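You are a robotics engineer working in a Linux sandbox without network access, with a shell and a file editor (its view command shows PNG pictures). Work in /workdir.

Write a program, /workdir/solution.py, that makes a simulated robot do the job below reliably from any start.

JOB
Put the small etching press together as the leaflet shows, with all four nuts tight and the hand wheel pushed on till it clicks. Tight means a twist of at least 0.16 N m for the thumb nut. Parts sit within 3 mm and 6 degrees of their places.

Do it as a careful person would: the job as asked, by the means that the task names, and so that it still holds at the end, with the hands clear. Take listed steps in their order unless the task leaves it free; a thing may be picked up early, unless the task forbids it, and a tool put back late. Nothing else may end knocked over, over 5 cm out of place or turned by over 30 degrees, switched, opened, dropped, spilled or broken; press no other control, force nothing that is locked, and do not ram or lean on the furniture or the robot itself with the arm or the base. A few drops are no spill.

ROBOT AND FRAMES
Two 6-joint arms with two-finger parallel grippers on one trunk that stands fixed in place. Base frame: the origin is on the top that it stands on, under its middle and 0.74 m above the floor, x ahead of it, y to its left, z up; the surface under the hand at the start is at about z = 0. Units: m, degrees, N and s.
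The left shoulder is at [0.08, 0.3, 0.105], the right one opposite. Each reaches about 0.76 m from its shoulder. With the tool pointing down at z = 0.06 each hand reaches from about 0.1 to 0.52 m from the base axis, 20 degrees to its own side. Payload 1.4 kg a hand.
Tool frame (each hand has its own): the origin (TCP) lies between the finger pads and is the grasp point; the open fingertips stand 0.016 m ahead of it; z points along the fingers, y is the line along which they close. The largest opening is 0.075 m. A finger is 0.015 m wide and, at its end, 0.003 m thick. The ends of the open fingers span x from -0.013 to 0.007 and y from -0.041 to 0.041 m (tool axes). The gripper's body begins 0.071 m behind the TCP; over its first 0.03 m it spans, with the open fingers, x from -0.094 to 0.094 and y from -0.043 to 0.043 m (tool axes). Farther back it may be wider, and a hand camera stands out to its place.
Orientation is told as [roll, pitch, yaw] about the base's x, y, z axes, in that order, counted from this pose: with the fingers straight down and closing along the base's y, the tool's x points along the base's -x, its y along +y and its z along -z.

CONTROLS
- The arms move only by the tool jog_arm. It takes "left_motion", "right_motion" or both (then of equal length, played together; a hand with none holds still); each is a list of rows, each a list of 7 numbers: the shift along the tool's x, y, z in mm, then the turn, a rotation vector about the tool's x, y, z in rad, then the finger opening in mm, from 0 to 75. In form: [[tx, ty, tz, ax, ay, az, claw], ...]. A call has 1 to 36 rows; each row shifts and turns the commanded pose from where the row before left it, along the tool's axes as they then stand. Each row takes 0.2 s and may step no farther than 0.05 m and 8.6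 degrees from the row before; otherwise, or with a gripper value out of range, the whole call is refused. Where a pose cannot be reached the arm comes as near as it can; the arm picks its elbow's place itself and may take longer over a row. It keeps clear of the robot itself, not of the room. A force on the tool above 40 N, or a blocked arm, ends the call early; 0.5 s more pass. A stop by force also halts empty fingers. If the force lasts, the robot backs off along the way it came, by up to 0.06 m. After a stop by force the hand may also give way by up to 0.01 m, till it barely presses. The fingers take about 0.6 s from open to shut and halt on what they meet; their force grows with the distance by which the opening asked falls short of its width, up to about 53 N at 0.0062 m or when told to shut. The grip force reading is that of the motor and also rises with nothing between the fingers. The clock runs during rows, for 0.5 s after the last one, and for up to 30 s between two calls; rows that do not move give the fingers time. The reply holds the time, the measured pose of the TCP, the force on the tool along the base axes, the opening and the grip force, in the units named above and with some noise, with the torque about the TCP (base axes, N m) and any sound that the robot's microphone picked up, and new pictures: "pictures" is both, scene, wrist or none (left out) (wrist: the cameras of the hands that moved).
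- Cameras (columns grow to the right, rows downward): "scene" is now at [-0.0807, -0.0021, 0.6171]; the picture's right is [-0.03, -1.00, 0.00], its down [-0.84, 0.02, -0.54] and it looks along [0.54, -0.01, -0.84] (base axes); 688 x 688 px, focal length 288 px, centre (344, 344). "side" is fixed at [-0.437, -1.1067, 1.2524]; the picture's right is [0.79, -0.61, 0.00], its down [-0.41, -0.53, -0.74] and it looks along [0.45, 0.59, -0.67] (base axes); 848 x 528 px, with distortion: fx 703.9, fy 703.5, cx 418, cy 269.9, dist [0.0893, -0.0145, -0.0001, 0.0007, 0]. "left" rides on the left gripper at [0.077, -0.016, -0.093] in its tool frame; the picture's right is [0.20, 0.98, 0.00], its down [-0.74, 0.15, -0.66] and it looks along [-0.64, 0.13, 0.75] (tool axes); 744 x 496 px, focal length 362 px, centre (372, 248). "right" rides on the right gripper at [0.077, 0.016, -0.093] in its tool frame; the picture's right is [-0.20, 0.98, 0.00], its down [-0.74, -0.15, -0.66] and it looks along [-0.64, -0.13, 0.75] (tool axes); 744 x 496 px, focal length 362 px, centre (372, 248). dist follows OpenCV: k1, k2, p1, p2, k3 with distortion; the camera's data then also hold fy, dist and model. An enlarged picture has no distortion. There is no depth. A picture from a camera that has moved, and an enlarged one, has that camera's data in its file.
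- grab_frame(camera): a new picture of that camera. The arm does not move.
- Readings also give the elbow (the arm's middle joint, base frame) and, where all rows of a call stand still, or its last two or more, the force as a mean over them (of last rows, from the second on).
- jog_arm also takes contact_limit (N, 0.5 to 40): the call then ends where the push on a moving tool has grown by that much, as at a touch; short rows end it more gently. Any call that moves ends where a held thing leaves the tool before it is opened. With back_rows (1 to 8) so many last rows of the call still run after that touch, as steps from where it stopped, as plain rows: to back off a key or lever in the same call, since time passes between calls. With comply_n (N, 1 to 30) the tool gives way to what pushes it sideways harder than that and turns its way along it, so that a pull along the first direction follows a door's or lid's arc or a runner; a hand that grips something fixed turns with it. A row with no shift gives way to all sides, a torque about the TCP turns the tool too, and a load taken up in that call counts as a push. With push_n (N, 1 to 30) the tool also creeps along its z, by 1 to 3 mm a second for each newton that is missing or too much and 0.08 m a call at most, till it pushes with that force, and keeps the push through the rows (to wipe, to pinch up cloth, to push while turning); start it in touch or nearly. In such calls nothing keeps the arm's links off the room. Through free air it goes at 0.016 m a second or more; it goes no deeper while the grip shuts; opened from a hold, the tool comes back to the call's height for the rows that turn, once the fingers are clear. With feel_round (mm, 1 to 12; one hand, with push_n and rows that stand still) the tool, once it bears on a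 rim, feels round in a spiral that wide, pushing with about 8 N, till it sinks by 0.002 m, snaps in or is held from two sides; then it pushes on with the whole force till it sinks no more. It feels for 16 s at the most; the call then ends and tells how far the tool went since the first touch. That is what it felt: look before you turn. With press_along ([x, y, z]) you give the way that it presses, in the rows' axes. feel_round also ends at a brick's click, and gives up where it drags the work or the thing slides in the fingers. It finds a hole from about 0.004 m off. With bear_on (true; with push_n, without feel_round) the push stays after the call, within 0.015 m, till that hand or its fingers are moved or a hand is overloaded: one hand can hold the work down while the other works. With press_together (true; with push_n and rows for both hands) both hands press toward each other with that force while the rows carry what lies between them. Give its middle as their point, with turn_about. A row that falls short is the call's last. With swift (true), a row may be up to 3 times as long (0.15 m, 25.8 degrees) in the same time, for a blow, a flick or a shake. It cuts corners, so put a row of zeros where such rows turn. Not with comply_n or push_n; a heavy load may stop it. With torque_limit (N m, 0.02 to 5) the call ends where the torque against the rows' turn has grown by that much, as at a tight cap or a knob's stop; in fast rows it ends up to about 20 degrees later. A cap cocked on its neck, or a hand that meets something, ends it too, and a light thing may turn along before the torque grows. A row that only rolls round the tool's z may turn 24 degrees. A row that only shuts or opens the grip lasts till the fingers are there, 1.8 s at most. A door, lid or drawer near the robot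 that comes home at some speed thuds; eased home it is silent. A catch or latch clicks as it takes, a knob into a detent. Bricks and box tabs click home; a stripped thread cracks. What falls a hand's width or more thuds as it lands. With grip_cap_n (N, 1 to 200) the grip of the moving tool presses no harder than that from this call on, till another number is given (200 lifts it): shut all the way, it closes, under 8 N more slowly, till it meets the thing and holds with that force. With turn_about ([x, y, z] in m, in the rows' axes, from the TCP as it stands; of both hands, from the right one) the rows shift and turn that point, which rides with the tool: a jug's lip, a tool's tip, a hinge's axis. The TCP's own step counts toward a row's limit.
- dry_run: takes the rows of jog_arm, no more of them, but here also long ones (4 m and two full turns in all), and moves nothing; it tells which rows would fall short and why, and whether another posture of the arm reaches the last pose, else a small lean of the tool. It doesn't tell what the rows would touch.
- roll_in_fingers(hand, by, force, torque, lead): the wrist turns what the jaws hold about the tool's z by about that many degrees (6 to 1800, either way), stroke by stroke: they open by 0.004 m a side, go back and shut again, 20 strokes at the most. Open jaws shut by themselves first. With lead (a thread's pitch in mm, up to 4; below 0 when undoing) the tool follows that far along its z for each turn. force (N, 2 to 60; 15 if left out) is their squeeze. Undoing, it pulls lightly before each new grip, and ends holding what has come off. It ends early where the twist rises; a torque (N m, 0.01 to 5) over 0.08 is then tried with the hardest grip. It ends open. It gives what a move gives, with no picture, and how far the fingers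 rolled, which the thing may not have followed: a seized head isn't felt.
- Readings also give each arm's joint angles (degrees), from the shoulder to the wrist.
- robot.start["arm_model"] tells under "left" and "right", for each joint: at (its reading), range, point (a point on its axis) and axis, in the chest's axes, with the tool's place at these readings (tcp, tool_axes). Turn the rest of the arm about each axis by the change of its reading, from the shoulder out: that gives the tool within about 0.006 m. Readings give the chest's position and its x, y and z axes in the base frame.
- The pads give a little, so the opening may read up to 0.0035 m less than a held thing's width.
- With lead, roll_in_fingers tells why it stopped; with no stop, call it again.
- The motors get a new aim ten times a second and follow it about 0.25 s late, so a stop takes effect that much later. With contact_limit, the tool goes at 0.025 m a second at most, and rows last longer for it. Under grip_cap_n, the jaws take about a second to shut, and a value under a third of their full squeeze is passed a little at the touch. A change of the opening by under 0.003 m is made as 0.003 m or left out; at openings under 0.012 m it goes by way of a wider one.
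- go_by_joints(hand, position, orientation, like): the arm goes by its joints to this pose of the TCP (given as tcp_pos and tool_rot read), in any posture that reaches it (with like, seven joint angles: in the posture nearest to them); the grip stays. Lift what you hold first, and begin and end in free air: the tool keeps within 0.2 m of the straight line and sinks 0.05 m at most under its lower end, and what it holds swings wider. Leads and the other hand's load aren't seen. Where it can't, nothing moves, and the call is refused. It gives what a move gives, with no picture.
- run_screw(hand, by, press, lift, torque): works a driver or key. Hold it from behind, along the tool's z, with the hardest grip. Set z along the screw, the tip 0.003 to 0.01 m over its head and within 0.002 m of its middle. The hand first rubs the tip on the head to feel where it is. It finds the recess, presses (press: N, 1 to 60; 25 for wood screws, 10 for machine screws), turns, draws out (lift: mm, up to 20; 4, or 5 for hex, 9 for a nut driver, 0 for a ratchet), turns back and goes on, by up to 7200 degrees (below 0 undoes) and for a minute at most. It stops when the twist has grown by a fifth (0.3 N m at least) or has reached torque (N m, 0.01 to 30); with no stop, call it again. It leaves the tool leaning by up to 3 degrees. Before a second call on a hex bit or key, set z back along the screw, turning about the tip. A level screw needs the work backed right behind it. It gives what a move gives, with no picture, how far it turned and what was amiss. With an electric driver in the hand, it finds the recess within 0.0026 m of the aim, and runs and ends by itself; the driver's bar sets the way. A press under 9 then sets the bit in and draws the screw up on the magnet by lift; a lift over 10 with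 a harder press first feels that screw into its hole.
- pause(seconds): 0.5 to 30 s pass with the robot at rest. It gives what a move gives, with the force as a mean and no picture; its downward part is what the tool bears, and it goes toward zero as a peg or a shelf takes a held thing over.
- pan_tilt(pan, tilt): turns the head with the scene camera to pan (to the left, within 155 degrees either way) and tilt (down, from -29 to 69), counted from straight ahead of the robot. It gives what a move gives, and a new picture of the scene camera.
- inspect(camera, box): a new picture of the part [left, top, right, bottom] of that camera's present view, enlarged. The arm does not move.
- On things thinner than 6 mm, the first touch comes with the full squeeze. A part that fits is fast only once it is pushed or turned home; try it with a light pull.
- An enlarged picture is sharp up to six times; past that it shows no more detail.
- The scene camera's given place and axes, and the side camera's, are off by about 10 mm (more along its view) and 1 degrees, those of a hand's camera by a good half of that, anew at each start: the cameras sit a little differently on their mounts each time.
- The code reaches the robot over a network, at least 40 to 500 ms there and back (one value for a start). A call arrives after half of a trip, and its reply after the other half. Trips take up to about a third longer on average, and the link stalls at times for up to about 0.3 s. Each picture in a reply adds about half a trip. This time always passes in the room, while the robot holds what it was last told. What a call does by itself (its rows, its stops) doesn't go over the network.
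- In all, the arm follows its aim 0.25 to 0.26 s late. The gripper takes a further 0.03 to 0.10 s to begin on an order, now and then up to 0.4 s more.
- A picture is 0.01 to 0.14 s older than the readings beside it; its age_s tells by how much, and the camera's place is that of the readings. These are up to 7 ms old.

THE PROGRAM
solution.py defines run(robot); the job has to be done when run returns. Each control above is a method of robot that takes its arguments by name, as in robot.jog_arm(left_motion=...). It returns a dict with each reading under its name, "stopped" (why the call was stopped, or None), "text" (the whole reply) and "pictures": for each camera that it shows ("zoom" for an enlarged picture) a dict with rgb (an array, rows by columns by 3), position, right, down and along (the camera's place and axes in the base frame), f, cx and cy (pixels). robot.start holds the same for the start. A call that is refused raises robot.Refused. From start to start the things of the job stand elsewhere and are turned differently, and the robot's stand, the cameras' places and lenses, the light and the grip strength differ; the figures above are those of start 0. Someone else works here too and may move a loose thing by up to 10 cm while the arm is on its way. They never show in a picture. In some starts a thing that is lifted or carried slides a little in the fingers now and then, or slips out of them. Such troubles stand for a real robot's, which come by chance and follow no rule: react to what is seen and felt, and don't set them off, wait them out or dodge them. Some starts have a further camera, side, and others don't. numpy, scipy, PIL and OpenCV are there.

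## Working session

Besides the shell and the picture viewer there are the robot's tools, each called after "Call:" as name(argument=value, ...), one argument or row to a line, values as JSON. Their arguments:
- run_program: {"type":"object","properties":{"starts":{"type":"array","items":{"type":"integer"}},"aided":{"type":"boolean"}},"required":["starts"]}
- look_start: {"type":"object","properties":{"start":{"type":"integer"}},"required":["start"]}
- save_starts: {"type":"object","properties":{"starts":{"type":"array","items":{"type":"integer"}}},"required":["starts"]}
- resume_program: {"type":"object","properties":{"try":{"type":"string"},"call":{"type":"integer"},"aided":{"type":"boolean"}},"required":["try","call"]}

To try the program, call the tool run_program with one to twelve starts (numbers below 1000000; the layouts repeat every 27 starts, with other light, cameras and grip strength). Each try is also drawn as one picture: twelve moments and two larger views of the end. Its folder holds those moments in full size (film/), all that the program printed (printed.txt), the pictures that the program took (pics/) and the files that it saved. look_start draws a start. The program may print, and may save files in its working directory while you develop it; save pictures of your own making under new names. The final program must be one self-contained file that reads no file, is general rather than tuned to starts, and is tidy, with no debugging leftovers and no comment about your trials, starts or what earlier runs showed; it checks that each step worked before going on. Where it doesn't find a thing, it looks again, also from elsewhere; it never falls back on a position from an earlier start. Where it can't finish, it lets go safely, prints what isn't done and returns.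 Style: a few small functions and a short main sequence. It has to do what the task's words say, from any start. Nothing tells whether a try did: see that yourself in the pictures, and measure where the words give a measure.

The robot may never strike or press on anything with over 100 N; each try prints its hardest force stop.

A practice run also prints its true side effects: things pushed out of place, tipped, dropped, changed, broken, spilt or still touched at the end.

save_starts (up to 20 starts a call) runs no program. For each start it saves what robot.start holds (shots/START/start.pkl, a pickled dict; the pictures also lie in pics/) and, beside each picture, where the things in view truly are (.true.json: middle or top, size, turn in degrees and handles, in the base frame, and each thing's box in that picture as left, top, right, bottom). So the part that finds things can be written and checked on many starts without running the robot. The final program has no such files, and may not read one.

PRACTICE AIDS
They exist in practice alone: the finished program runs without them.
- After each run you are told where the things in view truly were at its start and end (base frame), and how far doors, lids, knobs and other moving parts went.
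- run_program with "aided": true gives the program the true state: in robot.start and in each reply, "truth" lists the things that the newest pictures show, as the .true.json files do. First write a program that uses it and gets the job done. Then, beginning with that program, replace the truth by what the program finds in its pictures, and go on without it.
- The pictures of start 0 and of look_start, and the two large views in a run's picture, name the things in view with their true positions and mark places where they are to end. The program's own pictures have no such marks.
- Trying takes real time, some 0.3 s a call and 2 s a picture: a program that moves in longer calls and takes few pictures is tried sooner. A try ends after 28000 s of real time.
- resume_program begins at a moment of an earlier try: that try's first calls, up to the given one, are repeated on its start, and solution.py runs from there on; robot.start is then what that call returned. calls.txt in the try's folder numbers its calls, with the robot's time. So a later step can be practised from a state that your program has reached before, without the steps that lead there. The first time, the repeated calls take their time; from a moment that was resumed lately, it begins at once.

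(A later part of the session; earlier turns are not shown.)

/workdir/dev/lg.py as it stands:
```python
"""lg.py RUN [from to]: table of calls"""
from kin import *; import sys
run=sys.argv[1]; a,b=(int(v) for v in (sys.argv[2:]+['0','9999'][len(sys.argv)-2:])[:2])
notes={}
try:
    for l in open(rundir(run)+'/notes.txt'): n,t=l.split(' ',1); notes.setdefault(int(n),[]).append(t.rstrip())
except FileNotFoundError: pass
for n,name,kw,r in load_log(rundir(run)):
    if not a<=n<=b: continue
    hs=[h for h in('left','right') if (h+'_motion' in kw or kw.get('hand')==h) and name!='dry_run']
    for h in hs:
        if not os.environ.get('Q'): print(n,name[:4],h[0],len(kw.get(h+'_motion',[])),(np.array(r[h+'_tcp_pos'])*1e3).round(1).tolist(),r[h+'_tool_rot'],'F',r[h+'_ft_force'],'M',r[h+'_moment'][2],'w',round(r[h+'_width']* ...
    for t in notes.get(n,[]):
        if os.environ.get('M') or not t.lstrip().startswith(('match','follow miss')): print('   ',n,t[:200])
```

```bash
cd /workdir/dev; cat p_6part.py; cat full.py bar3.py
```

```text
# ---------------------------------------------------------------- taking and laying in

class Part(NamedTuple):
    name: str
    side: str
    seat: np.ndarray  # in the frame
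    grips: list  # in the part: the one for mounting it, then makeshifts
    width: float  # mm, between the fingers
    clear: float  # over the seat: where it clears the frame,
    rim: float  # where it meets its guides,
    slack: float  # and where it may be let go
    turns: int = 2  # in how many turns about its z it looks the same
    force: float = 200
    aim: tuple = (0, 0, 0)  # mm off the seat in the frame, to allow for how it is shifted on its way in and later

    @property
    def shape(self):
        return SHAPES[self.name]

    @property
    def grip(self):
        return self.grips[0]

    @property
    def properly(self):
        """The same part without the makeshift grips, but for those that set it upright."""
        return self._replace(grips=[self.grip] + [grip for grip in self.grips if rights(grip)])

    @property
    def guided(self):
        return self.rim > .01


def across(height, depth, leans, x=0):
    """Grips across a part, at these angles to its z; the steep ones are for a part that has tipped over."""
    return [pinch(x * np.sign(lean), 0, height, 0, lean) @ shift(z=depth) for lean in leans]


def rights(grip):
    """Whether a grip is slanted enough to turn a tipped part on by a quarter."""
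    return abs(grip[0, 2]) > .59


LOWER_ROLLER = Part('lower roller', 'left', shift(z=.0245), [pinch(0, .0095, -.004, -90, 13)], 28, .1, .066, .014)
BED = Part('bed plate', 'left', shift(z=.0385), [pinch(.054, 0, -.002, 0, 8)], 56, .078, .004, .002, aim=(.8, .6, 0))
FELT = Part('felt', 'right', shift(z=.0445), [pinch(.047, 0, -.001, 0)], 52, .07, .001, .007, force=12, aim=(-.2, .5, 0))
TOP_ROLLER = Part('top roller', 'left', shift(z=.0625), [pinch(0, .002 * y, -.004, -90 * y, 10) for y in (1, -1)],
                  28, .064, .028, .004, turns=1, aim=(0, -.8, 0))
TIPPED_BAR = (across(.003, 0, (-38, 38), -.011) +  # on its end, upside down, and on either side
              [grip for x in (-.007, -.022) for grip in across(.004, .002, (-142, 142, -168, 168), x)] +
              [spin('XZ', (90, turn)) @ grip for turn in (0, 180) for grip in across(0, .003, (-38, 38, -15, 15, 0))])
BARS = [Part('bearing bar', 'right', shift(0, y, .0775), [pinch(0, 0, .002, 0, 8), *TIPPED_BAR],
             16, .044, .022, .004, aim=(x, 0, 0)) for y, x in ((.041, .7), (-.041, .2))]
NUTS = [Part('thumb nut', 'right', shift(x, y, .0875),
             across(.009, .0045, (0, -15, 15, -30, 30, -57, 57)) + across(.0065, .003, (-143, 143)),
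             22.6, .032, .0125, .0085, turns=24) for y in (.041, -.041) for x in (.026, -.026)]
WHEEL = Part('hand wheel', 'left', shift(0, .0535, .0625) @ spin('x', -90) @ spin('z', -90),
             across(.0225, .008, [-35]) + across(.0225, .0055, (0, -15, 15, 35, -57, 57)) + across(.021, .003, (-143, 143)),
             56, .05, .0175, .005, turns=24, aim=(0, 0, 1.7))
OFF_BED = pinch(.051, 0, .0025, 0)  # a grip on the felt that keeps the fingertips above the bed plate
UNDERSIDES = {'thumb nut': ((5.2, 0), (9.3, 4.1)), 'hand wheel': ((7.5, -2), (2.5, -2))}  # a bright and a dark ring


def holds(arm, part):
    return arm.claw == 0 and -4 < arm.width - part.width < 3


def turned(part, at):
    return [at @ spin('z', 360 * k / part.turns) for k in range(part.turns)]


def match_part(view, part, at, ways, tries):
    """Like match. An underside that would face the camera counts for the pose if its rings show, or else against it."""
    seen, score = match(view, part.shape, at, ways, tries)
    eye = apply(inv(seen), view.pose[:3, 3])
    if part.name in UNDERSIDES and eye[2] < -.3 * norm(eye):
        bright, dark = (np.median(view.colours_at(apply(seen, MM * drum([ring])))[:, 0]) for ring in UNDERSIDES[part.name])
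        score += .15 if bright > 2 * dark else -.15
    return seen, score


def turned_over(part):
    """The half turn that leaves a part's widest band where it is."""
    band = part.shape.corners[norm(part.shape.corners[:, :2], axis=1) > .49 * part.width * MM]
    return shift(z=2 * band[:, 2].mean()) @ spin('y', 180)


def tongue_shows(view, bar):
    """Whether the middle of a bearing bar's upper face gets sharply both brighter and darker along its length."""
    points = MM * np.array(box(np.arange(-12, 12.1, .5), (-2, 0, 2), (5 + 9 * np.sign(bar[2, 2]),)))
    line = np.log(view.colours_at(apply(bar, points))[:, 1].reshape(-1, 3).mean(1) + 5)
    steps = line[3:] - line[:-3]
    note('TONGUE', round(float(min(steps.max(), -steps.min())), 2))
    return min(steps.max(), -steps.min()) > .13


def see_lying(job, arm, part, at, spread):
    """A part's pose in a new picture. At first sight it may lie in any way."""
    def fit(guess, lean):
        about, turns = (guess, (3, 3, 0)) if is_round else (shift(*guess[:3, 3]), (lean, lean, 4))
        ways = np.vstack([freedom(guess, about, (6, 6, 1.5), turns), freedom(guess, view.pose, 2, .7)])
        found, merit = match_part(view, part, guess, ways * spread, int(300 * spread ** 2) + 100)
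        return found, merit * (np.abs(part.shape.foot(found) - part.shape.foot(at)) < (.045, .045, .02)).all()
    view, is_round = arm.view([(job.built, job.frame_for(arm))]), part.name in ROUND
    seen, score = fit(at, .7)
    if spread > 1 and score < .95:
        other, merit = best(fit(guess, 2.5) for guess in ways_to_lie(part.name, at))
        if merit > (score + .03 if is_round else max(score + .12, .75)):
            seen, score = other, merit
    if score < .5:
        raise Trouble(f'the {part.name} is not where it was')
    if spread > 1 and part.name == 'bearing bar' and abs(seen[2, 2]) > .8 and tongue_shows(view, seen) == (seen[2, 2] > 0):
        seen = seen @ turned_over(part)
    return min(turned(part, seen), key=lambda turn: norm(gap(turn, at)[3:]))


def see_held(arm, view, part, either_way_up=False):
    guesses = [arm.pose @ arm.held] + ([arm.pose @ arm.held @ turned_over(part)] if either_way_up else [])
    seen, score = best(match_part(view, part, at, freedom(at, arm.pose, (2, .4, 2), (.7, 4, .7)), 200) for at in guesses)
    if score < .3:
        raise Trouble(f'the {part.name} is not seen in the fingers')
    arm.held = inv(arm.pose) @ seen
    view.blockers.append((part.shape, seen))


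def slant(part, grip):
    """By how many degrees a grip differs from the one for mounting."""
    return norm(gap(part.grip, grip)[3:]) / DEG


def well_held(arm, part):
    """Whether a part sits straight enough in the fingers, and not so deep that they would land before it."""
    return slant(part, inv(arm.held)) < 12 and gap(part.grip, inv(arm.held))[2] > -4 * MM


def off_rim(job, at, radius):
    """A pose moved to that side of a tray's rim on which a part that seems to overlap it must lie."""
    for tray in job.trays:
        place = apply(inv(tray), at[:3, 3])[:2]
        axis, beyond = np.abs(place).argmax(), np.abs(place).max() - .124
        at = shift(*tray[:3, axis] * np.sign(place[axis] * beyond) * max(radius - abs(beyond), 0)) @ at
    return at


def grips(job, arm, part, at):
    """The turns of a part and grips on it with their merit, best first: room for the hand in an easy posture."""
    def rate(turn, grip):
        tool = at @ turn @ grip
        body = apply(tool, BODY)
        askew = max(1 - 50 * (body[:, 2].min() - floor), 0) + max(8 * abs(tool[2, 1]) - 1.2, 0)
        if askew > .8 or room(posts[posts[:, 3] < 1], np.r_[body, apply(tool, WRIST)] + (0, 0, .02)) < 0:
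            return turn, grip, -np.inf  # the hand would meet the table or the press
        failed = sum(norm(gap(tool, other) / (.018, .018, .03, .5, .5, .5)) < 1 for other in job.tried)
        space = min(room(posts, apply(beside @ turn @ grip, hand)), room(trays, body[body[:, 2] < .02]), .008)
        makeshift = min(slant(part, grip) / 40, 1) + max(grip[2, 2] + .5, 0) * (2 if rights(grip) else 3)
        return turn, grip, 100 * space - askew - arm.strain(tool) - makeshift - .5 * failed
    half, beside, floor = part.width / 2 + 6, off_rim(job, at, .013), part.shape.foot(at)[2]
    posts, trays = job.posts(), job.posts(True)
    hand = np.r_[BODY, MM * np.array(box((-10, -6, 6), np.linspace(-half - 3, half + 3, 17), (13,)) +
                                     box((-27, 7), (-half - 6, half + 6), (-13,)) +
                                     box((-55, 7), (-half - 6, half + 6), (-44,)))]
    return sorted((rate(turn, grip) for turn in turned(part, np.eye(4)) for grip in part.grips), key=lambda it: -it[2])


def gets_at(job, arm, tool, margin=.012):
    """Whether the hand can come down to a noted pose, and a little to each side, without meeting the robot."""
    tool, sides = job.offset(arm) @ tool, margin * np.array([(-1, 0), (0, 1), (1, 0), (0, -1)])
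    around = [shift(*side, z) @ tool for z in (.025, -margin / 2) for side in sides]
    return arm.clears([shift(z=.07) @ tool @ shift(x=.02), *around])


def best_grip(job, arm, part, at):
    options = [option for option in grips(job, arm, part, at) if option[2] > -np.inf]
    for margin, (turn, grip, _) in itertools.product((.012, .004), options[:60]):
        if gets_at(job, arm, at @ turn @ grip, margin):
            return turn, grip
    job.tried += [at] * 2
    raise Trouble(f'the {arm.side} hand does not get at the {part.name}')


def size_up(job, arm, part, at):
    """Hover over a part till it is clear how it lies; gives its pose, turned to suit, and the grip for it."""
    for _ in range(4):
        turn, grip = best_grip(job, arm, part, at)
        job.tried.append(at @ turn @ grip)
        at = job.offset(arm) @ at
        arm.travel(shift(z=.07) @ at @ turn @ grip @ shift(x=.02), HIGH)
        seen = see_lying(job, arm, part, at, 2.5)
        note('SIZE', part.name, fmt(untwist(seen)), 'tilt', round(np.arccos(min(seen[2, 2], 1)) / DEG), 'slant', round(slant(part, grip)))
        if seen[:3, 2] @ at[:3, 2] > .98:
            return seen @ turn, grip
        at = inv(job.offset(arm)) @ seen
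        job.tried.pop()
    raise Trouble(f'it is not clear how the {part.name} lies')


def way_up(at, grip):
    """Axes in a part: y is the line along which the fingers close, and z is as near to straight up as can be."""
    x, y = np.cross(grip[:3, 1], at[2, :3]), grip[:3, 1]
    return pose(np.c_[x / norm(x), y, np.cross(x, y) / norm(x)])


def take(job, arm, part, at):
    """Pick a part up; leaves its pose in the tool with the arm."""
    def look():
        nonlocal seen
        seen = see_lying(job, arm, part, seen, 1)
        return seen @ up @ shift(z=.018)
    opening = min(part.width + 11, 75)
    job.use(arm).grip(opening)
    seen, grip = size_up(job, arm, part, at)
    up = way_up(seen, grip)
    arm.held = inv(grip) @ up
    arm.travel(along(seen @ up, .025) @ seen @ grip, min(seen[2, 3] + .07, HIGH))
    arm.steer(look, 1.5 * MM, 5)
    for gain in (1, 1.5):
        height = arm.miss(seen @ up)[2]
        if not -3 * MM < height < MM:
            arm.line(along(seen @ up, -gain * height) @ arm.pose, .003, False)
    note('GRASP', part.name, fmt(arm.miss(seen @ up)))
    if np.abs(arm.miss(seen @ up)[[0, 2]]).max() > (4 + len(job.tried)) * MM:
        raise Trouble(f'the fingers do not come down round the {part.name}')
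    arm.held = shift(y=-(inv(arm.pose) @ seen)[1, 3]) @ inv(arm.pose) @ seen
    arm.grip(0, part.force)
    if not holds(arm, part) or arm.width > np.ptp(part.shape.corners @ grip[:3, 1]) / MM + .7:
        arm.grip(opening)
        raise Trouble(f'the fingers do not close on the {part.name} alone')
    job.tried.pop()
    arm.line(along(seen @ up, .03) @ arm.pose)
    see_held(arm, arm.view(), part, part.name in ROUND and well_held(arm, part))
    note('HELD', fmt(gap(inv(grip), arm.held)))


def hover(job, arm, part):
    """Go over a part's seat; gives the seat, turned as it suits the arm."""
    frame = job.frame_for(arm)
    seat = min(turned(part, part.seat), key=lambda at: arm.strain(frame @ at @ shift(z=part.rim) @ inv(arm.held)))
    above = frame @ seat @ shift(z=part.clear) @ inv(arm.held)
    job.use(arm).travel(above, max(above[2, 3], .125))
    job.brought = part
    return seat


def lay_in(job, arm, part):
    """Aim the held part at its guides and feel it down them; where it lands on their rim, try again."""
    def look(height, aim=part.aim):
        view = arm.view()
        see_held(arm, view, part)
        return job.see_frame(arm, view) @ shift(*MM * np.array(aim)) @ seat @ shift(z=height)
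    seat, near, aside, miss = hover(job, arm, part), part.rim + .0045, np.zeros(2), np.zeros(6)
    goal = arm.steer(lambda: look(part.clear), 3.5 * MM, 3) @ shift(z=-part.clear)
    for probe in [(0, 0), (0, 0), (.6, 0), (-.6, 0), (0, .5), (0, -.5), (1.1, .3), (-1.1, -.3), (.6, -.5), (-.6, .5)]:
        aside = MM * np.array(probe) if part.guided else aside - .4 * miss[:2]
        arm.slide(goal, near + .006, .006, arm.miss(goal)[2] > near)
        goal = arm.steer(lambda: look(near) @ shift(*aside), .7 * MM) @ shift(z=-near)
        if part.seat[2, 3] > .07:
            arm.dip(arm.miss(goal)[2] - part.rim + .004)
        arm.lower(goal)
        miss = arm.miss(look(0, (0, 0, 0)))
        note('LOW', part.name, fmt(miss))
        if miss[2] < part.slack and norm(miss[:2]) < (6 if part.guided else 1.2) * MM:
            return
    raise Trouble(f'the {part.name} does not go in')


def let_go(arm, part, away):
    arm.relax()
    arm.grip(min(part.width + 12, 75))
    arm.line(away @ arm.pose, free=False)


def free_spot(job, part, rest, users):
    """A pose in the open at which a part suits these users (an arm and the part with its grips), the last one most.

    It lies no farther out than the shoulders or the trays, since the table may end beyond them.
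    """
    def space(at):
        beyond = max(arm.distance(at) for arm, _ in users) - .45
        return min(room(posts, apply(at, spine)) - half.min(), .025) - max(beyond, 0)

    def plan(spot):
        at = spot @ rest
        choices = [(arm, *grips(job, arm, it._replace(turns=min(it.turns, 8)), at)[0]) for arm, it in users]
        merit = sum(choice[3] for choice in choices) + 100 * space(spot) - 3 * abs(users[-1][0].distance(at) - .23)
        return merit, at, [(arm, at @ turn @ grip) for arm, turn, grip, _ in choices]
    posts = np.vstack([job.posts(), *((x, y, .002, z) for x, y, z in job.clutter)])
    posts[posts[:, 3] > .05, 2] += .015
    half = np.abs(part.shape.corners[:, :2]).max(0)
    spine = np.outer(np.linspace(-1, 1, 5), [*half - half.min(), 0])
    sides = np.clip([.3, -.3] + [tray[1, 3] + y for tray in job.trays for y in (.1, -.1)], -.42, .42)
    grid = box(np.arange(.14, .36, .01), np.arange(min(sides), max(sides), .01), range(0, 360 // min(part.turns, 8), 45))
    scatter = np.random.default_rng(0).uniform
    spots = sorted((flat(x, y, 0, yaw) for x, y, yaw in grid), key=lambda at: scatter(0, .003) - space(at))[:200]
    plans = sorted((plan(at) for at in spots), key=lambda it: -it[0])
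    return next((at for _, at, tools in plans[:80] if all(gets_at(job, *tool) for tool in tools)), plans[0][1])


def resting(arm, part):
    """How a held part can be left: upright if the hand can lean that far, or else on its side or end, or upside down.

    Where the hand's lean falls a little short, the part counts as held less steeply and tips the rest of the way.
    """
    on_side = abs(arm.held[1, 2]) > .7
    roll = spin('x', -90 * np.sign(arm.held[2, 1]) * on_side)
    fingers = roll[:3, :3] @ arm.held[2, :3]
    lean = np.arctan2(fingers[0], -fingers[2]) / DEG
    tip = 90 * np.sign(lean) * np.digitize(abs(lean), (100 if part.name in ROUND else 33 if on_side else 60, 160))
    most = {'hand wheel': 47, 'bearing bar': 57}.get(part.name, 37) if tip else 37
    fall = lean - tip - np.clip(lean - tip, -most, most)
    arm.held = shift(z=.011) @ spin('y', -fall) @ shift(z=-.011) @ arm.held
    return part.shape.laid(spin('y', tip) @ roll)


def put_down(job, arm, part, takers=()):
    """Set a held part down in the open, where the takers can get at it; gives its pose."""
    rest = resting(arm, part)
    held = part._replace(grips=[inv(arm.held)], turns=part.turns if abs(rest[2, 2]) > .5 else 1)
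    if any(taker is not arm for taker, _ in takers):
        arm.park(30)
    spot = free_spot(job, held, rest, [(arm, held), *takers])
    goal, up = job.offset(arm) @ spot @ grips(job, arm, held, spot)[0][0], pose(rest[:3, :3].T)
    note('PUT', fmt(untwist(goal)))
    job.use(arm).travel(shift(z=.02) @ goal @ inv(arm.held), HIGH)
    grasp, arm.held = arm.held, arm.held @ up
    try:
        if not any(arm.lower(shift(z=-deeper) @ goal @ up) for deeper in (0, .006, .012)):
            raise Trouble(f'nothing bears the {part.name}')
    finally:
        arm.held = grasp
    at = inv(job.offset(arm)) @ upright(arm.pose @ grasp @ up, goal[2, 3]) @ inv(up)
    let_go(arm, part, shift(z=.05))
    return at


def see_seat(job, arm, part, spread=1):
    """Where the part lies in the frame, and how well it is seen there."""
    view = arm.view()
    frame = job.see_frame(arm, view)
    view.blockers.append((job.built, frame))
    seat = frame @ part.seat
    seen, score = match(view, part.shape, seat, freedom(seat, seat, (2, 2, 3), (1, 1, 2)) * spread, 400 * spread ** 2)
    return inv(frame) @ seen, score


def seated(part, at, height=.0035):
    miss = untwist(inv(part.seat) @ at)
    return norm(miss[:2]) < (2.5 if part.guided else 1.8) * MM and abs(miss[2]) < height and norm(miss[3:]) < 4 * DEG


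# ---------------------------------------------------------------- the bed plate, which rolls at a touch

ENDS = [Shape([box((a, b), (-y, y), z)], [box((-b, a), (-y, y), z)])  # of the bed plate and the felt, in the frame
        for a, b, y, z in ((62, 100, 28, (37.7, 43.7)), (30, 55, 26, (44.3, 48.3)))]


def bed_shifts(job, arm, ends):
    """How far these ends are seen to lie off their places, along the frame."""
    view = arm.view()
    frame = job.see_frame(arm, view)
    view.blockers.append((SHAPES['frame'], frame))
    fits = [match(view, end, frame, freedom(frame, frame, (5, 1.2, 0), (0, 0, .6))) for end in ends]
    note('BED', *[(fmt(gap(np.eye(4), inv(frame) @ seen)), round(float(score), 2)) for seen, score in fits])
    return np.array([(inv(frame) @ seen)[0, 3] for seen, score in fits if score > .7] or [0])


def slide_bed(job, arm, ends, off):
    """Grip the bed plate and push it along, harder each time, till the ends are seen in their places."""
    above = arm.steer(lambda: job.see_frame(arm, arm.view()) @ shift(z=.05), 1.5 * MM, 5)
    arm.slide(above, -.05, .006, True)
    arm.grip(0)
    goal = arm.pose
    try:
        for _ in range(5):
            if abs(off) > .7 * MM:
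                goal = shift(*above[:3, 0] * -off) @ goal
                arm.line(goal, MM, False)
                off = bed_shifts(job, arm, ends).mean()
    finally:
        let_go(arm, BED, shift(z=.05))


def centre_bed(job, arm=None, ends=ENDS):
    """See that the bed plate lies in the middle with the felt on it, and slide it back there if it does not."""
    arm = job.use(arm or min(job.arms, key=lambda arm: arm.distance(job.frame)))
    arm.grip(BED.width + 12)
    arm.held = inv(shift(x=.004) @ BED.seat @ BED.grip)
    for _ in range(5):
        arm.travel(job.frame_for(arm) @ shift(z=.07) @ inv(arm.held), HIGH)
        offs = bed_shifts(job, arm, ends)
        if np.abs(offs).max() < 2 * MM or abs(offs.mean()) < MM:
            return
        slide_bed(job, arm, ends, offs.mean())
    raise Trouble('the bed plate does not stay in the middle')


import sys; sys.path.insert(0,'/workdir/dev')
from rig import *
def run(robot):
    robot=hook(robot); snapshots()
    P.run(robot); report(P.last_job)
"""dev: goes on from a dropped bar"""
import sys; sys.path.insert(0,'/workdir/dev')
from rig import *; from bar1 import revive
def run(robot):
    robot=hook(robot); snapshots(); job=revive(robot,'52.176',TAG,LEFT)
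    withdraw(job); survey(job)
    try:
        while len(job.todo)>5: P.persist(P.mount,job)
    except Trouble as e: print('FAILED',e)
    P.persist(clear_hands,job)
```

```bash
cd /workdir; cat solution.py; cat dev/bar1.py; awk 'length>124{print FILENAME": "FNR": "length}' dev/p_*.py
```

```text
"""dev: goes on from a dropped bar"""
import sys; sys.path.insert(0,'/workdir/dev')
from rig import *; from bar1 import revive
def run(robot):
    robot=hook(robot); snapshots(); job=revive(robot,'52.176',TAG,LEFT)
    withdraw(job); survey(job)
    try:
        while len(job.todo)>5: P.persist(P.mount,job)
    except Trouble as e: print('FAILED',e)
    P.persist(clear_hands,job)
TAG,LEFT='mount5',6
import sys; sys.path.insert(0,'/workdir/dev')
from rig import *
def revive(robot,run,tag,left):
    job=load(robot,run,tag); job.todo=[LOWER_ROLLER, BED, FELT, TOP_ROLLER, *BARS, *NUTS, WHEEL][-left:]; share_out(job)
    for a in job.arms: a.read(robot.start); a.lose_track(); a.claw=round(a.width)
    return job
def run(robot):
    robot=hook(robot); snapshots(); job=revive(robot,'47.151','mount5',6)
    withdraw(job); survey(job); save(job,'seen')
    try: P.persist(P.mount,job)
    except Trouble as e: print('FAILED',e)
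    P.persist(clear_hands,job)
dev/p_5job.py: 98: 172
dev/p_6part.py: 189: 138
dev/p_9main.py: 86: 125
```

Call:
resume_program(
  try="052_start176",
  call=671,
)

```text
start 176: the program crashed; ended at 1498 s after 411 calls; force stops 0; side effects: ep bar0 is still touched; picture: runs/054_start176/film.png
truly, at the start (base frame, m): press frame middle [0.361, 0.091, 0.05], turned 102.0 degrees; lower roller middle [0.328, 0.294, 0.019], turned -88.0 degrees; bed plate middle [0.445, 0.369, 0.016], turned -88.0 degrees; felt pad middle [0.295, -0.14, 0.015], turned -90.0 degrees; top roller middle [0.316, 0.369, 0.019], turned -88.0 degrees; bearing bar middle [0.375, -0.12, 0.016], turned -90.0 degrees; bearing bar middle [0.44, -0.12, 0.016], turned -90.0 degrees; thumb nut middle [0.41, -0.198, 0.012], turned 28.0 degrees; thumb nut middle [0.258, -0.334, 0.007], turned -159.0 degrees; thumb nut middle [0.463, -0.288, 0.012], turned -122.0 degrees; thumb nut middle [0.378, -0.359, 0.007], turned 138.0 degrees; hand wheel middle [0.228, -0.261, 0.015], turned -46.0 degrees; roller tray middle [0.37, 0.366, 0.007], turned -88.0 degrees; fittings tray middle [0.365, -0.18, 0.008], turned -90.0 degrees; yellow t-shirt middle [0.603, -0.321, 0.032], its own corners (two of the hem, then the upper outer ends) [[0.524, -0.325, 0.001], [0.596, -0.317, 0.001], [0.652, -0.419, 0.001], [0.548, -0.244, 0.001]], the middle of its top edge [0.687, -0.343, 0.005], 21% lying open; press leaflet middle [0.62, 0.09, 0.133], turned -90.0 degrees
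truly, at the end (base frame, m): press frame middle [0.213, 0.041, 0.05], turned 180.0 degrees; lower roller middle [0.213, 0.04, 0.025], turned 180.0 degrees; bed plate middle [0.213, 0.041, 0.042], turned 180.0 degrees; felt pad middle [0.214, 0.042, 0.047], turned 0.0 degrees; top roller middle [0.213, 0.05, 0.062], turned 180.0 degrees; bearing bar middle [0.033, -0.105, 0.118], turned -55.0 degrees; bearing bar middle [0.213, 0.081, 0.078], turned -180.0 degrees; thumb nut middle [0.411, -0.197, 0.012], turned 27.0 degrees; thumb nut middle [0.258, -0.334, 0.007], turned -159.0 degrees; thumb nut middle [0.464, -0.288, 0.012], turned -122.0 degrees; thumb nut middle [0.378, -0.359, 0.007], turned 138.0 degrees; hand wheel middle [0.228, -0.261, 0.015], turned -46.0 degrees; fittings tray middle [0.367, -0.179, 0.008], turned -90.0 degrees; roller tray middle [0.371, 0.367, 0.007], turned -88.0 degrees
the right arm was stopped (out of reach); looking again
the right arm was stopped (out of reach); looking again
the right arm was stopped (out of reach); looking again
the right arm was stopped (out of reach); looking again
the right arm was stopped (out of reach); looking again
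the right arm was stopped (out of reach); looking again
the right arm was stopped (out of reach); looking again
the right arm was stopped (out of reach); looking again
the right arm was stopped (out of reach); looking again
the right arm was stopped (out of reach); looking again
the right arm was stopped (out of reach); looking again
the right arm was stopped (out of reach); looking again
FAILED the right arm was stopped (out of reach)
the right arm was stopped (out of reach); looking again
the right arm was stopped (out of reach); looking again
the right arm was stopped (out of reach); looking again
the right arm was stopped (out of reach); looking again
the right arm was stopped (out of reach); looking again
the right arm was stopped (out of reach); looking again
the right arm was stopped (out of reach); looking again
the right arm was stopped (out of reach); looking again
the right arm was stopped (out of reach); looking again
the right arm was stopped (out of reach); looking again
the right arm was stopped (out of reach); looking again
the right arm was stopped (out of reach); looking again
Traceback (most recent call last):
  File "solution.py", line 10, in run
    P.persist(clear_hands,job)
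    ~~~~~~~~~^^^^^^^^^^^^^^^^^
  File "/workdir/dev/rig.py", line 118, in persist
    raw(step,job); tag=step.__name__+(str(11-len(job.todo)) if step is P.mount else '')
    ~~~^^^^^^^^^^
  File "/workdir/runs/054_start176/press.py", line 1628, in persist
    raise Trouble(last)
press.Trouble: the right arm was stopped (out of reach)
```

```bash
cd /workdir/dev; ls ../runs/054_start176; Q=1 python3 lg.py 54.176 0 420 | cut -c1-200 | head -120
```

```text
__pycache__
calls.txt
film
film.png
im
log.pkl
matches.pkl
notes.txt
pics
press.py
printed.txt
shapes
solution.py
    15 SURVEY [227.3 43.0 0.0 | 0.0 0.0 0.2] [12.5 -9.8 0.0 | 0.0 0.0 0.0] 2 {'hand wheel': [[238.0, -252.0]], 'bearing bar': [[384.0, -258.0]], 'thumb nut': [[266.0, -321.0], [471.0, -279.0], [421.0,
    21 TONGUE 0.58
    21 SIZE bearing bar [368.0 -265.7 11.0 | 112.1 -137.6 5.3] tilt 176 slant 0
    26 TONGUE 0.39
    26 SIZE bearing bar [368.1 -261.7 9.9 | 111.7 -137.1 4.2] tilt 176 slant 150
    29 STEER [-1.9 2.0 8.3 | 0.5 0.1 -0.1]
    31 STEER [0.8 -1.4 -1.6 | -0.2 0.5 -0.4]
    33 STEER [-0.4 0.4 -3.0 | 0.5 1.1 -0.1]
    35 STEER [-0.1 -0.5 -0.2 | 0.0 0.2 -0.4]
    36 GRASP bearing bar [-0.0 -0.6 0.1 | 0.1 0.3 -0.2]
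    39 HELD [1.4 -0.4 -4.4 | -0.0 2.2 -0.1]
    50 PUT [114.6 -152.2 37.0 | 0.0 -90.0 0.0]
    54 LOWER [-1.7 -0.1 8.5 | -0.0 0.1 0.2]
    55 LOWER [-0.7 -0.8 -1.9 | -0.2 0.3 -0.1]
    56 LOWER [-1.1 -1.2 -2.2 | -0.4 0.7 -0.4]
    67 SIZE bearing bar [119.5 -148.6 37.3 | 0.1 -90.7 -0.1] tilt 91 slant 30
    70 STEER [-0.7 2.8 4.5 | -0.3 0.3 0.6]
    72 STEER [0.8 -0.9 0.1 | -0.5 0.2 -0.2]
    73 GRASP bearing bar [0.7 -1.2 -0.1 | -1.0 0.1 0.0]
    76 HELD [0.4 -0.0 -0.7 | -0.8 -0.2 -0.2]
    78 TROUBLE the right arm was stopped (out of reach)
    89 TROUBLE the right arm was stopped (out of reach)
    100 TROUBLE the right arm was stopped (out of reach)
    111 TROUBLE the right arm was stopped (out of reach)
    122 TROUBLE the right arm was stopped (out of reach)
    133 TROUBLE the right arm was stopped (out of reach)
    144 TROUBLE the right arm was stopped (out of reach)
    155 TROUBLE the right arm was stopped (out of reach)
    166 TROUBLE the right arm was stopped (out of reach)
    176 TROUBLE the right arm was stopped (out of reach)
    186 TROUBLE the right arm was stopped (out of reach)
    196 TROUBLE the right arm was stopped (out of reach)
    285 PUT [154.4 -92.2 9.0 | 0.0 0.0 45.0]
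    286 TROUBLE the right arm was stopped (out of reach)
    296 TROUBLE the right arm was stopped (out of reach)
    306 TROUBLE the right arm was stopped (out of reach)
    316 TROUBLE the right arm was stopped (out of reach)
    326 TROUBLE the right arm was stopped (out of reach)
    336 TROUBLE the right arm was stopped (out of reach)
    346 TROUBLE the right arm was stopped (out of reach)
    356 TROUBLE the right arm was stopped (out of reach)
    366 TROUBLE the right arm was stopped (out of reach)
    376 TROUBLE the right arm was stopped (out of reach)
    386 TROUBLE the right arm was stopped (out of reach)
    396 TROUBLE the right arm was stopped (out of reach)
```

View /workdir/runs/054_start176/film.png

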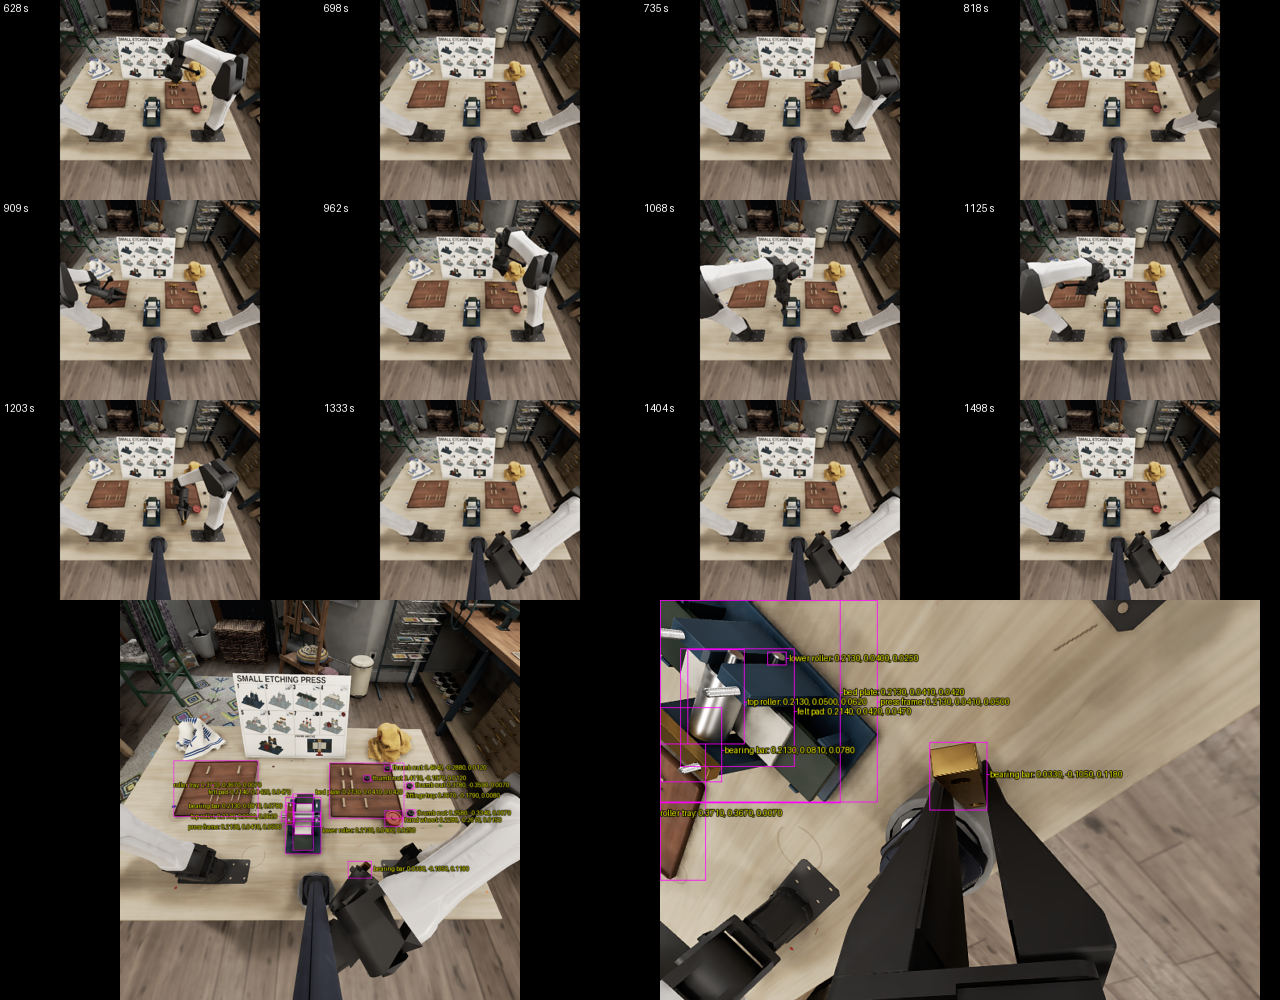

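```bash
cd /workdir/dev; J=1 python3 lg.py 54.176 72 100 | cut -c1-330; cat lg.py | head -40
```

```text
    72 STEER [0.8 -0.9 0.1 | -0.5 0.2 -0.2]
73 jog_ r 9 [96.6, -135.1, 53.8] [-0.9, 50.1, -178.4] F [-0.4, 1.2, 3.1] M -0.06 w 28.5 0 ('q', [127.0, 8.7, 139.9, 65.3, 129.4, -42.6])  
    73 GRASP bearing bar [0.7 -1.2 -0.1 | -1.0 0.1 0.0]
74 jog_ r 1 [97.0, -135.1, 53.8] [-0.8, 50.1, -178.4] F [-0.8, 1.5, 3.4] M -0.09 w 15.2 60 ('q', [126.9, 8.7, 139.9, 65.3, 129.4, -42.6])  
75 jog_ r 6 [94.8, -131.0, 82.8] [-3.7, 48.9, 179.5] F [1.9, 0.9, -5.3] M 0.0 w 15.2 60 ('q', [126.8, 2.8, 136.6, 72.2, 129.6, -42.7])  
    76 HELD [0.4 -0.0 -0.7 | -0.8 -0.2 -0.2]
77 jog_ r 5 [94.6, -130.6, 135.8] [-6.2, 47.5, 178.3] F [1.9, 0.4, -5.3] M -0.1 w 15.2 60 ('q', [127.0, -5.5, 129.7, 84.9, 129.8, -43.3])  
78 jog_ r 36 [116.6, -138.2, 138.3] [-8.5, 43.1, 162.2] F [1.2, -5.1, -3.3] M 0.08 w 15.2 60 ('q', [115.8, -5.5, 126.1, 85.8, 126.2, -40.9])  ["right hand out of reach, approached as far as the arm can: row 8 (row 8: the arm would meet the robot's body; short by 0.004 m and 3.0 degrees)"]
    78 TROUBLE the right arm was stopped (out of reach)
79 jog_ l 2 [87.1, 556.0, 151.0] [-1.9, 2.1, 85.5] F [-0.5, 4.5, 4.2] M 0.06 w 12.1 0 ('q', [-85.2, 8.5, 90.0, 83.6, 88.1, 0.3])  
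80 jog_ l 2 [86.7, 555.9, 150.7] [-1.9, 2.2, 85.6] F [-0.7, 0.2, -0.7] M -0.02 w 12.1 0 ('q', [-85.3, 8.5, 90.1, 83.6, 88.1, 0.3])  
81 jog_ l 3 [86.6, 555.9, 150.7] [-1.9, 2.2, 85.7] F [0.4, 0.4, 0.5] M 0.02 w 12.1 0 ('q', [-85.4, 8.5, 90.1, 83.6, 88.1, 0.3])  
82 jog_ r 2 [116.6, -138.1, 138.5] [-8.7, 43.0, 161.9] F [1.6, -4.1, -3.3] M 0.08 w 15.2 60 ('q', [115.8, -5.5, 126.0, 85.9, 126.2, -40.8])  
83 jog_ r 2 [116.6, -138.1, 138.6] [-8.7, 43.0, 161.8] F [0.9, -3.6, -3.2] M 0.1 w 15.2 60 ('q', [115.8, -5.5, 126.0, 85.9, 126.2, -40.8])  
84 jog_ r 5 [89.2, -129.9, 141.3] [-13.1, 37.2, 160.6] F [2.9, 0.5, -5.3] M 0.1 w 15.2 60 ('q', [121.3, -6.3, 122.7, 85.6, 123.3, -37.1])  
85 jog_ r 3 [90.0, -130.2, 141.1] [-13.0, 37.1, 160.2] F [-0.5, -0.4, -4.5] M 0.1 w 15.2 60 ('q', [121.0, -6.3, 122.7, 85.6, 123.1, -37.0])  
86 go_b l 0 [86.6, 555.9, 150.7] [-1.9, 2.2, 85.7] F [-0.2, -0.3, 0.7] M 0.01 w 12.1 0 ('q', [-85.4, 8.5, 90.1, 83.6, 88.1, 0.3])  
87 jog_ l 4 [85.9, 548.8, 149.7] [-1.2, 3.2, 84.9] F [-0.7, 7.7, 3.2] M 0.08 w 12.1 0 ('q', [-84.9, 7.8, 91.2, 84.1, 88.8, 0.0])  
88 go_b r 0 [88.8, -129.9, 141.5] [-13.3, 36.9, 160.4] F [-1.7, 3.3, -0.5] M 0.04 w 15.2 60 ('q', [121.3, -6.5, 122.6, 85.5, 123.2, -37.0])  
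89 jog_ r 36 [94.0, -131.2, 137.2] [-12.8, 35.9, 156.6] F [2.9, -6.2, -3.0] M 0.13 w 15.2 60 ('q', [118.3, -5.8, 122.4, 84.8, 121.9, -36.3])  ["right hand out of reach, approached as far as the arm can: row 5 (row 5: the arm would meet the robot's body; short by 0.003 m and 2.0 degrees)"]
    89 TROUBLE the right arm was stopped (out of reach)
90 jog_ l 2 [85.4, 549.5, 149.5] [-1.3, 3.1, 85.0] F [-1.1, -0.4, -0.7] M 0.0 w 12.1 0 ('q', [-85.0, 7.8, 91.3, 83.9, 88.7, 0.0])  
91 jog_ l 2 [85.4, 549.6, 149.4] [-1.3, 3.0, 85.1] F [-0.8, -0.2, -0.6] M 0.0 w 12.1 0 ('q', [-85.1, 7.8, 91.3, 83.9, 88.7, 0.0])  
92 jog_ l 3 [85.4, 549.6, 149.4] [-1.3, 3.0, 85.1] F [-0.6, -0.4, -1.0] M 0.01 w 12.1 0 ('q', [-85.1, 7.8, 91.3, 83.9, 88.7, 0.0])  
93 jog_ r 2 [93.8, -130.9, 137.3] [-12.9, 35.8, 156.5] F [2.5, -6.4, -2.9] M 0.12 w 15.2 60 ('q', [118.2, -5.8, 122.3, 84.8, 121.9, -36.3])  
94 jog_ r 2 [93.8, -130.8, 137.3] [-12.9, 35.7, 156.5] F [2.3, -4.4, -2.8] M 0.11 w 15.2 60 ('q', [118.2, -5.7, 122.3, 84.8, 121.9, -36.3])  
95 jog_ r 5 [66.1, -119.8, 141.8] [-15.7, 30.3, 155.5] F [1.6, 1.2, -5.5] M 0.1 w 15.2 60 ('q', [122.6, -5.0, 117.8, 84.6, 119.4, -32.6])  
96 jog_ r 3 [67.0, -119.9, 141.6] [-15.7, 30.3, 155.1] F [1.7, -2.7, -4.0] M 0.07 w 15.2 60 ('q', [122.3, -5.0, 117.8, 84.7, 119.3, -32.5])  
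97 go_b l 0 [85.4, 549.6, 149.4] [-1.3, 3.0, 85.1] F [0.5, 0.1, 0.7] M -0.01 w 12.1 0 ('q', [-85.1, 7.8, 91.3, 83.9, 88.7, 0.0])  
98 jog_ l 4 [85.4, 548.4, 150.6] [-1.2, 3.2, 85.0] F [0.3, 0.5, -5.4] M 0.08 w 12.1 0 ('q', [-85.0, 7.7, 91.1, 84.3, 88.8, 0.0])  
99 go_b r 0 [65.8, -119.7, 141.7] [-15.7, 30.2, 155.4] F [0.8, 2.8, -0.4] M 0.06 w 15.2 60 ('q', [122.6, -5.0, 117.8, 84.6, 119.3, -32.5])  
100 jog_ r 36 [70.0, -119.2, 136.8] [-15.3, 29.4, 152.3] F [2.2, -6.0, -3.1] M 0.07 w 15.2 60 ('q', [120.1, -4.2, 117.7, 83.7, 118.4, -31.8])  ["right hand out of reach, approached as far as the arm can: row 5 (row 5: the arm would meet the robot's body; short by 0.003 m and 2.0 degrees)"]
    100 TROUBLE the right arm was stopped (out of reach)
"""lg.py RUN [from to]: table of calls"""
from kin import *; import sys
run=sys.argv[1]; a,b=(int(v) for v in (sys.argv[2:]+['0','9999'][len(sys.argv)-2:])[:2])
notes={}
try:
    for l in open(rundir(run)+'/notes.txt'): n,t=l.split(' ',1); notes.setdefault(int(n),[]).append(t.rstrip())
except FileNotFoundError: pass
for n,name,kw,r in load_log(rundir(run)):
    if not a<=n<=b: continue
    hs=[h for h in('left','right') if (h+'_motion' in kw or kw.get('hand')==h) and name!='dry_run']
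    for h in hs:
        if not os.environ.get('Q'): print(n,name[:4],h[0],len(kw.get(h+'_motion',[])),(np.array(r[h+'_tcp_pos'])*1e3).round(1).tolist(),r[h+'_tool_rot'],'F',r[h+'_ft_force'],'M',r[h+'_moment'][2],'w',round(r[h+'_width']*1e3,1),round(r[h+'_grasp_force']),('q',np.array(r[h+'_joint angles'])[J6].tolist()) if os.environ.get('J') else '',r['stopped'] or '',[l for l in r['text'].split('\n') if not l.startswith(('clock','left_','right_','chest','head','left joints','right joints'))] or '')
    for t in notes.get(n,[]):
        if os.environ.get('M') or not t.lstrip().startswith(('match','follow miss')): print('   ',n,t[:200])
```

```bash
cd /workdir/dev; sed -n '1,3p;668,676p;742,752p' ../runs/054_start176/calls.txt | cut -c1-200; cat rig.py | sed -n 1,140p
```

```text
1 1.4 s jog_arm
2 3.8 s jog_arm
3 3.9 s grab_frame
668 1120.8 s dry_run
669 1120.9 s dry_run
670 1120.9 s dry_run
671 1122.9 s jog_arm
672 1123.9 s jog_arm
673 1124.9 s jog_arm
674 1125.9 s jog_arm
675 1127.0 s jog_arm
676 1128.0 s jog_arm
742 1231.8 s jog_arm
743 1231.9 s grab_frame
744 1234.5 s jog_arm
745 1235.4 s jog_arm
746 1237.2 s jog_arm
747 1237.3 s grab_frame
748 1239.0 s jog_arm
749 1241.2 s jog_arm
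750 1242.2 s jog_arm
751 1243.2 s jog_arm
752 1244.4 s jog_arm
"""dev wrapper: logging, overlays of matches, state snapshots"""
import sys, os, pickle, time, glob, importlib.util, shutil
import numpy as np, cv2
from kin import Log, load_log, rundir
if os.getcwd().startswith('/workdir/runs/'):
    shutil.copy('/workdir/dev/press.py','press.py'); sys.path.insert(0,os.getcwd())
import press as P
from press import *
NAME={id(v):k for k,v in SHAPES.items()}
def draw(view,items,scale=2,crop=None):
    im=cv2.resize((255*(view.rgb/255.)**.6).astype(np.uint8),None,fx=scale,fy=scale,interpolation=cv2.INTER_CUBIC); U=[]
    for sh,M in items:
        E,u,n,w=view.outline(sh,M); U.append(u)
        for p,r in zip(u,w): cv2.circle(im,tuple(int(v) for v in ((p+.5)*scale-.5)*16),14,(255,0,0) if r>.5 else (0,255,0),-1,cv2.LINE_AA,4)
    if crop is not None and sum(map(len,U)):
        U=np.vstack(U)*scale; a=np.maximum(U.min(0)-crop,0).astype(int); b=(U.max(0)+crop).astype(int); im=im[a[1]:b[1],a[0]:b[0]]
    return im
SEEN={}
def sname(sh):
    if id(sh) in NAME: return NAME[id(sh)]
    if id(sh) not in SEEN:
        SEEN[id(sh)]=(f'shape{len(SEEN)}',sh); os.makedirs('shapes',exist_ok=True)
        pickle.dump(sh,open(f'shapes/{SEEN[id(sh)][0]}.pkl','wb'))
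    return SEEN[id(sh)][0]
def sget(n,run): return SHAPES[n] if n in SHAPES else pickle.load(open(f'{rundir(run)}/shapes/{n}.pkl','rb'))
def hook(robot,verbose=True):
    robot=Log(robot); raw=P.match; f=open('matches.pkl','wb'); init=P.View.__init__
    def vinit(self,picture,*a,**k): init(self,picture,*a,**k); self.n=robot.n
    def match(view,shape,at,ways,tries=400):
        out=raw(view,shape,at,ways,tries)
        pickle.dump(dict(n=view.n,f=view.f,centre=view.centre,pose=view.pose,bl=[(sname(s),p) for s,p in view.blockers],shape=sname(shape),at=at,ways=ways,tries=tries,out=out),f); f.flush()
        if verbose: note(f'match {sname(shape)} {out[1]:.2f} moved {fmt(gap(at,out[0]))}')
        return out
    follow=P.Arm.follow
    def fol(self,path,*a,**k):
        try: follow(self,path,*a,**k)
        finally: note('   follow miss',fmt(gap(self.place(path[-1]),self.pose)),'dq',np.degrees(self.q-path[-1]).round(2),'bias',np.degrees(self.bias).round(1))
    P.Arm.follow=fol
    P.match=match; P.View.__init__=vinit; P.robot_log=robot; P.note=note; P.fmt=fmt; P.tr=tr
    return robot
def note(*a):
    with open('notes.txt','a') as f: print(P.robot_log.n,*a,file=f)
def truth_survey(job,noise=.008):
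    """stand-in for the scene survey"""
    th={}; rng=np.random.default_rng(1)
    for t in job.robot.start['truth']: th[t['name'],tuple(t['centre'])]=t
    job.trays=[]; job.loose={}
    for t in th.values():
        x,y,z=t['centre']; x,y=np.array([x,y])+rng.normal(size=2)*noise; n=t['name'].replace(' pad',''); yaw=t.get('yaw',0)
        if n=='press frame': job.frame=flat(x,y,0,yaw+180)
        elif 'tray' in n: job.trays.append(flat(x,y,0,yaw))
        elif n in SHAPES:
            z={'lower roller':z,'top roller':z,'bed plate':z-.003,'felt':z-.002,'bearing bar':z,'thumb nut':z-.007,'hand wheel':z-.0145}[n]
            job.loose.setdefault(n,[]).append(flat(x+.01*(n=='top roller'),y,z,yaw+180))
def matches(run):
    out=[]
    with open(rundir(run)+'/matches.pkl','rb') as f:
        while True:
            try: out.append(pickle.load(f))
            except EOFError: return out
def review(run,m):
    files=sorted(glob.glob(f"{rundir(run)}/im/{m['n']:04d}_*.jpg"))
    return View(dict(rgb=cv2.imread(files[0])[...,::-1].copy(),f=m['f'],cx=m['centre'][0]+.5,cy=m['centre'][1]+.5),m['pose'],[(sget(n,run),p) for n,p in m['bl']])
class Pick(pickle.Pickler):
    def persistent_id(s,o): return 'robot' if isinstance(o,Log) else 'S'+NAME[id(o)] if id(o) in NAME else None
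def save(job,tag):
    with open(f'state_{tag}.pkl','wb') as f: Pick(f).dump(job)
    print(f'== {tag}: call {job.robot.n} clock {max(a.reply["clock"] for a in job.arms)}')
def load(robot,run,tag):
    class Un(pickle.Unpickler):
        def persistent_load(s,k): return robot if k=='robot' else SHAPES[k[1:]]
    return Un(open(f'{rundir(run)}/state_{tag}.pkl','rb')).load()
def fmt(d): return f'[{d[0]*1e3:.1f} {d[1]*1e3:.1f} {d[2]*1e3:.1f} | {d[3]/DEG:.1f} {d[4]/DEG:.1f} {d[5]/DEG:.1f}]'
def tr(robot,name): return [(t['centre'],t['yaw'],t['tilt']) for t in robot.__dict__.get('truth') or [] if name in t['name']]
def txt(r): return [l for l in r['text'].split('\n') if not l.startswith(('clock','left_','right_','chest','head','left joints','right joints'))]
def rebuilt(job):
    old=job.built; job.built=copy.copy(SHAPES['frame']); job.built.planes=job.built.planes+old.planes[len(job.built.planes):]
def tiles(job):
    sc=View(job.robot.start['pictures']['scene']); out=[]
    for y in (.36,-.03,-.42):
        u=np.clip(sc.pixels(np.array([.26,y,0])),115,688-115).round()
        out.append(job.robot.inspect(camera='scene',box=[int(v) for v in (*(u-115),*(u+115))]))
    return out
def fake_survey(job,noise=.006):
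    for arm in job.arms: arm.park()
    job.busy=None; first=job.frame is None
    th={(t['name'],tuple(t['centre'])):t for r in [job.robot.start]*first+tiles(job) for t in r.get('truth') or []}
    rng=np.random.default_rng(job.robot.n); job.trays=[]; job.loose={}
    note('TRUTH',[(t['name'],t['centre'],t.get('yaw'),t.get('tilt')) for t in th.values() if 'tray' not in t['name'] and 'yaw' in t])
    fr=[flat(*t['centre'][:2],0,t['yaw']+180) for t in th.values() if t['name']=='press frame'][0]
    if first or norm(gap(job.frame,fr)[:2])>.02: job.frame_moved(fr)
    for t in th.values():
        x,y,z=t['centre']; l=apply(inv(fr),t['centre']); x,y=np.array([x,y])+rng.normal(size=2)*noise; n=t['name'].replace(' pad',''); yaw=t.get('yaw',0)
        if 'tray' in n: job.trays.append(flat(x,y,0,yaw))
        elif n in SHAPES and not(abs(l[0])<.1 and abs(l[1])<.055):
            z={'lower roller':z,'top roller':z,'bed plate':z-.003,'felt':z-.002,'bearing bar':z,'thumb nut':z-.007,'hand wheel':z-.0145}[n]
            at=flat(x,y,z,yaw+180)
            job.loose.setdefault(n,[]).append(at@shift(y=-.01*(n=='top roller')))
def fake_seek(job,name):
    fake_survey(job)
    if not job.loose.get(name): raise Trouble(f'no {name} is to be seen')

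def report(job):
    """truth of the parts in the frame (aided only)"""
    sc=View(job.robot.pan_tilt(pan=0,tilt=57)['pictures']['scene']); u=sc.pixels(job.frame[:3,3]+(0,0,.04))
    r=job.robot.inspect(camera='scene',box=[int(v) for v in (*(u-65),*(u+65))]); T=[t for t in r.get('truth') or [] if 'yaw' in t]
    fr=[flat(*t['centre'][:2],0,t['yaw']+180) for t in T if t['name']=='press frame']
    if not fr: return
    out=[]
    for t in T:
        l=apply(inv(fr[0]),t['centre'])*1e3
        if abs(l[0])<110 and abs(l[1])<90 and t['name']!='press frame': out.append(f"{t['name'][:9]} {l[0]:.1f},{l[1]:.1f},{l[2]:.1f}"+(f" y{(t['yaw']-yaw_of(fr[0])+90)%180-90:.1f}" if t['name'][:3] in('bed','fel','bea') else ''))
    print('END','; '.join(out)); note('END','; '.join(out))
def snapshots(extra=None):
    raw=P.persist
    def persist(step,job):
        if extra: extra(step,job)
        raw(step,job); tag=step.__name__+(str(11-len(job.todo)) if step is P.mount else '')
        with open(f'state_{tag}.pkl','wb') as f: Pick(f).dump(job)
        note('STATE',tag,max(a.reply["clock"] for a in job.arms)); P.last_job=job
    P.persist=persist
```

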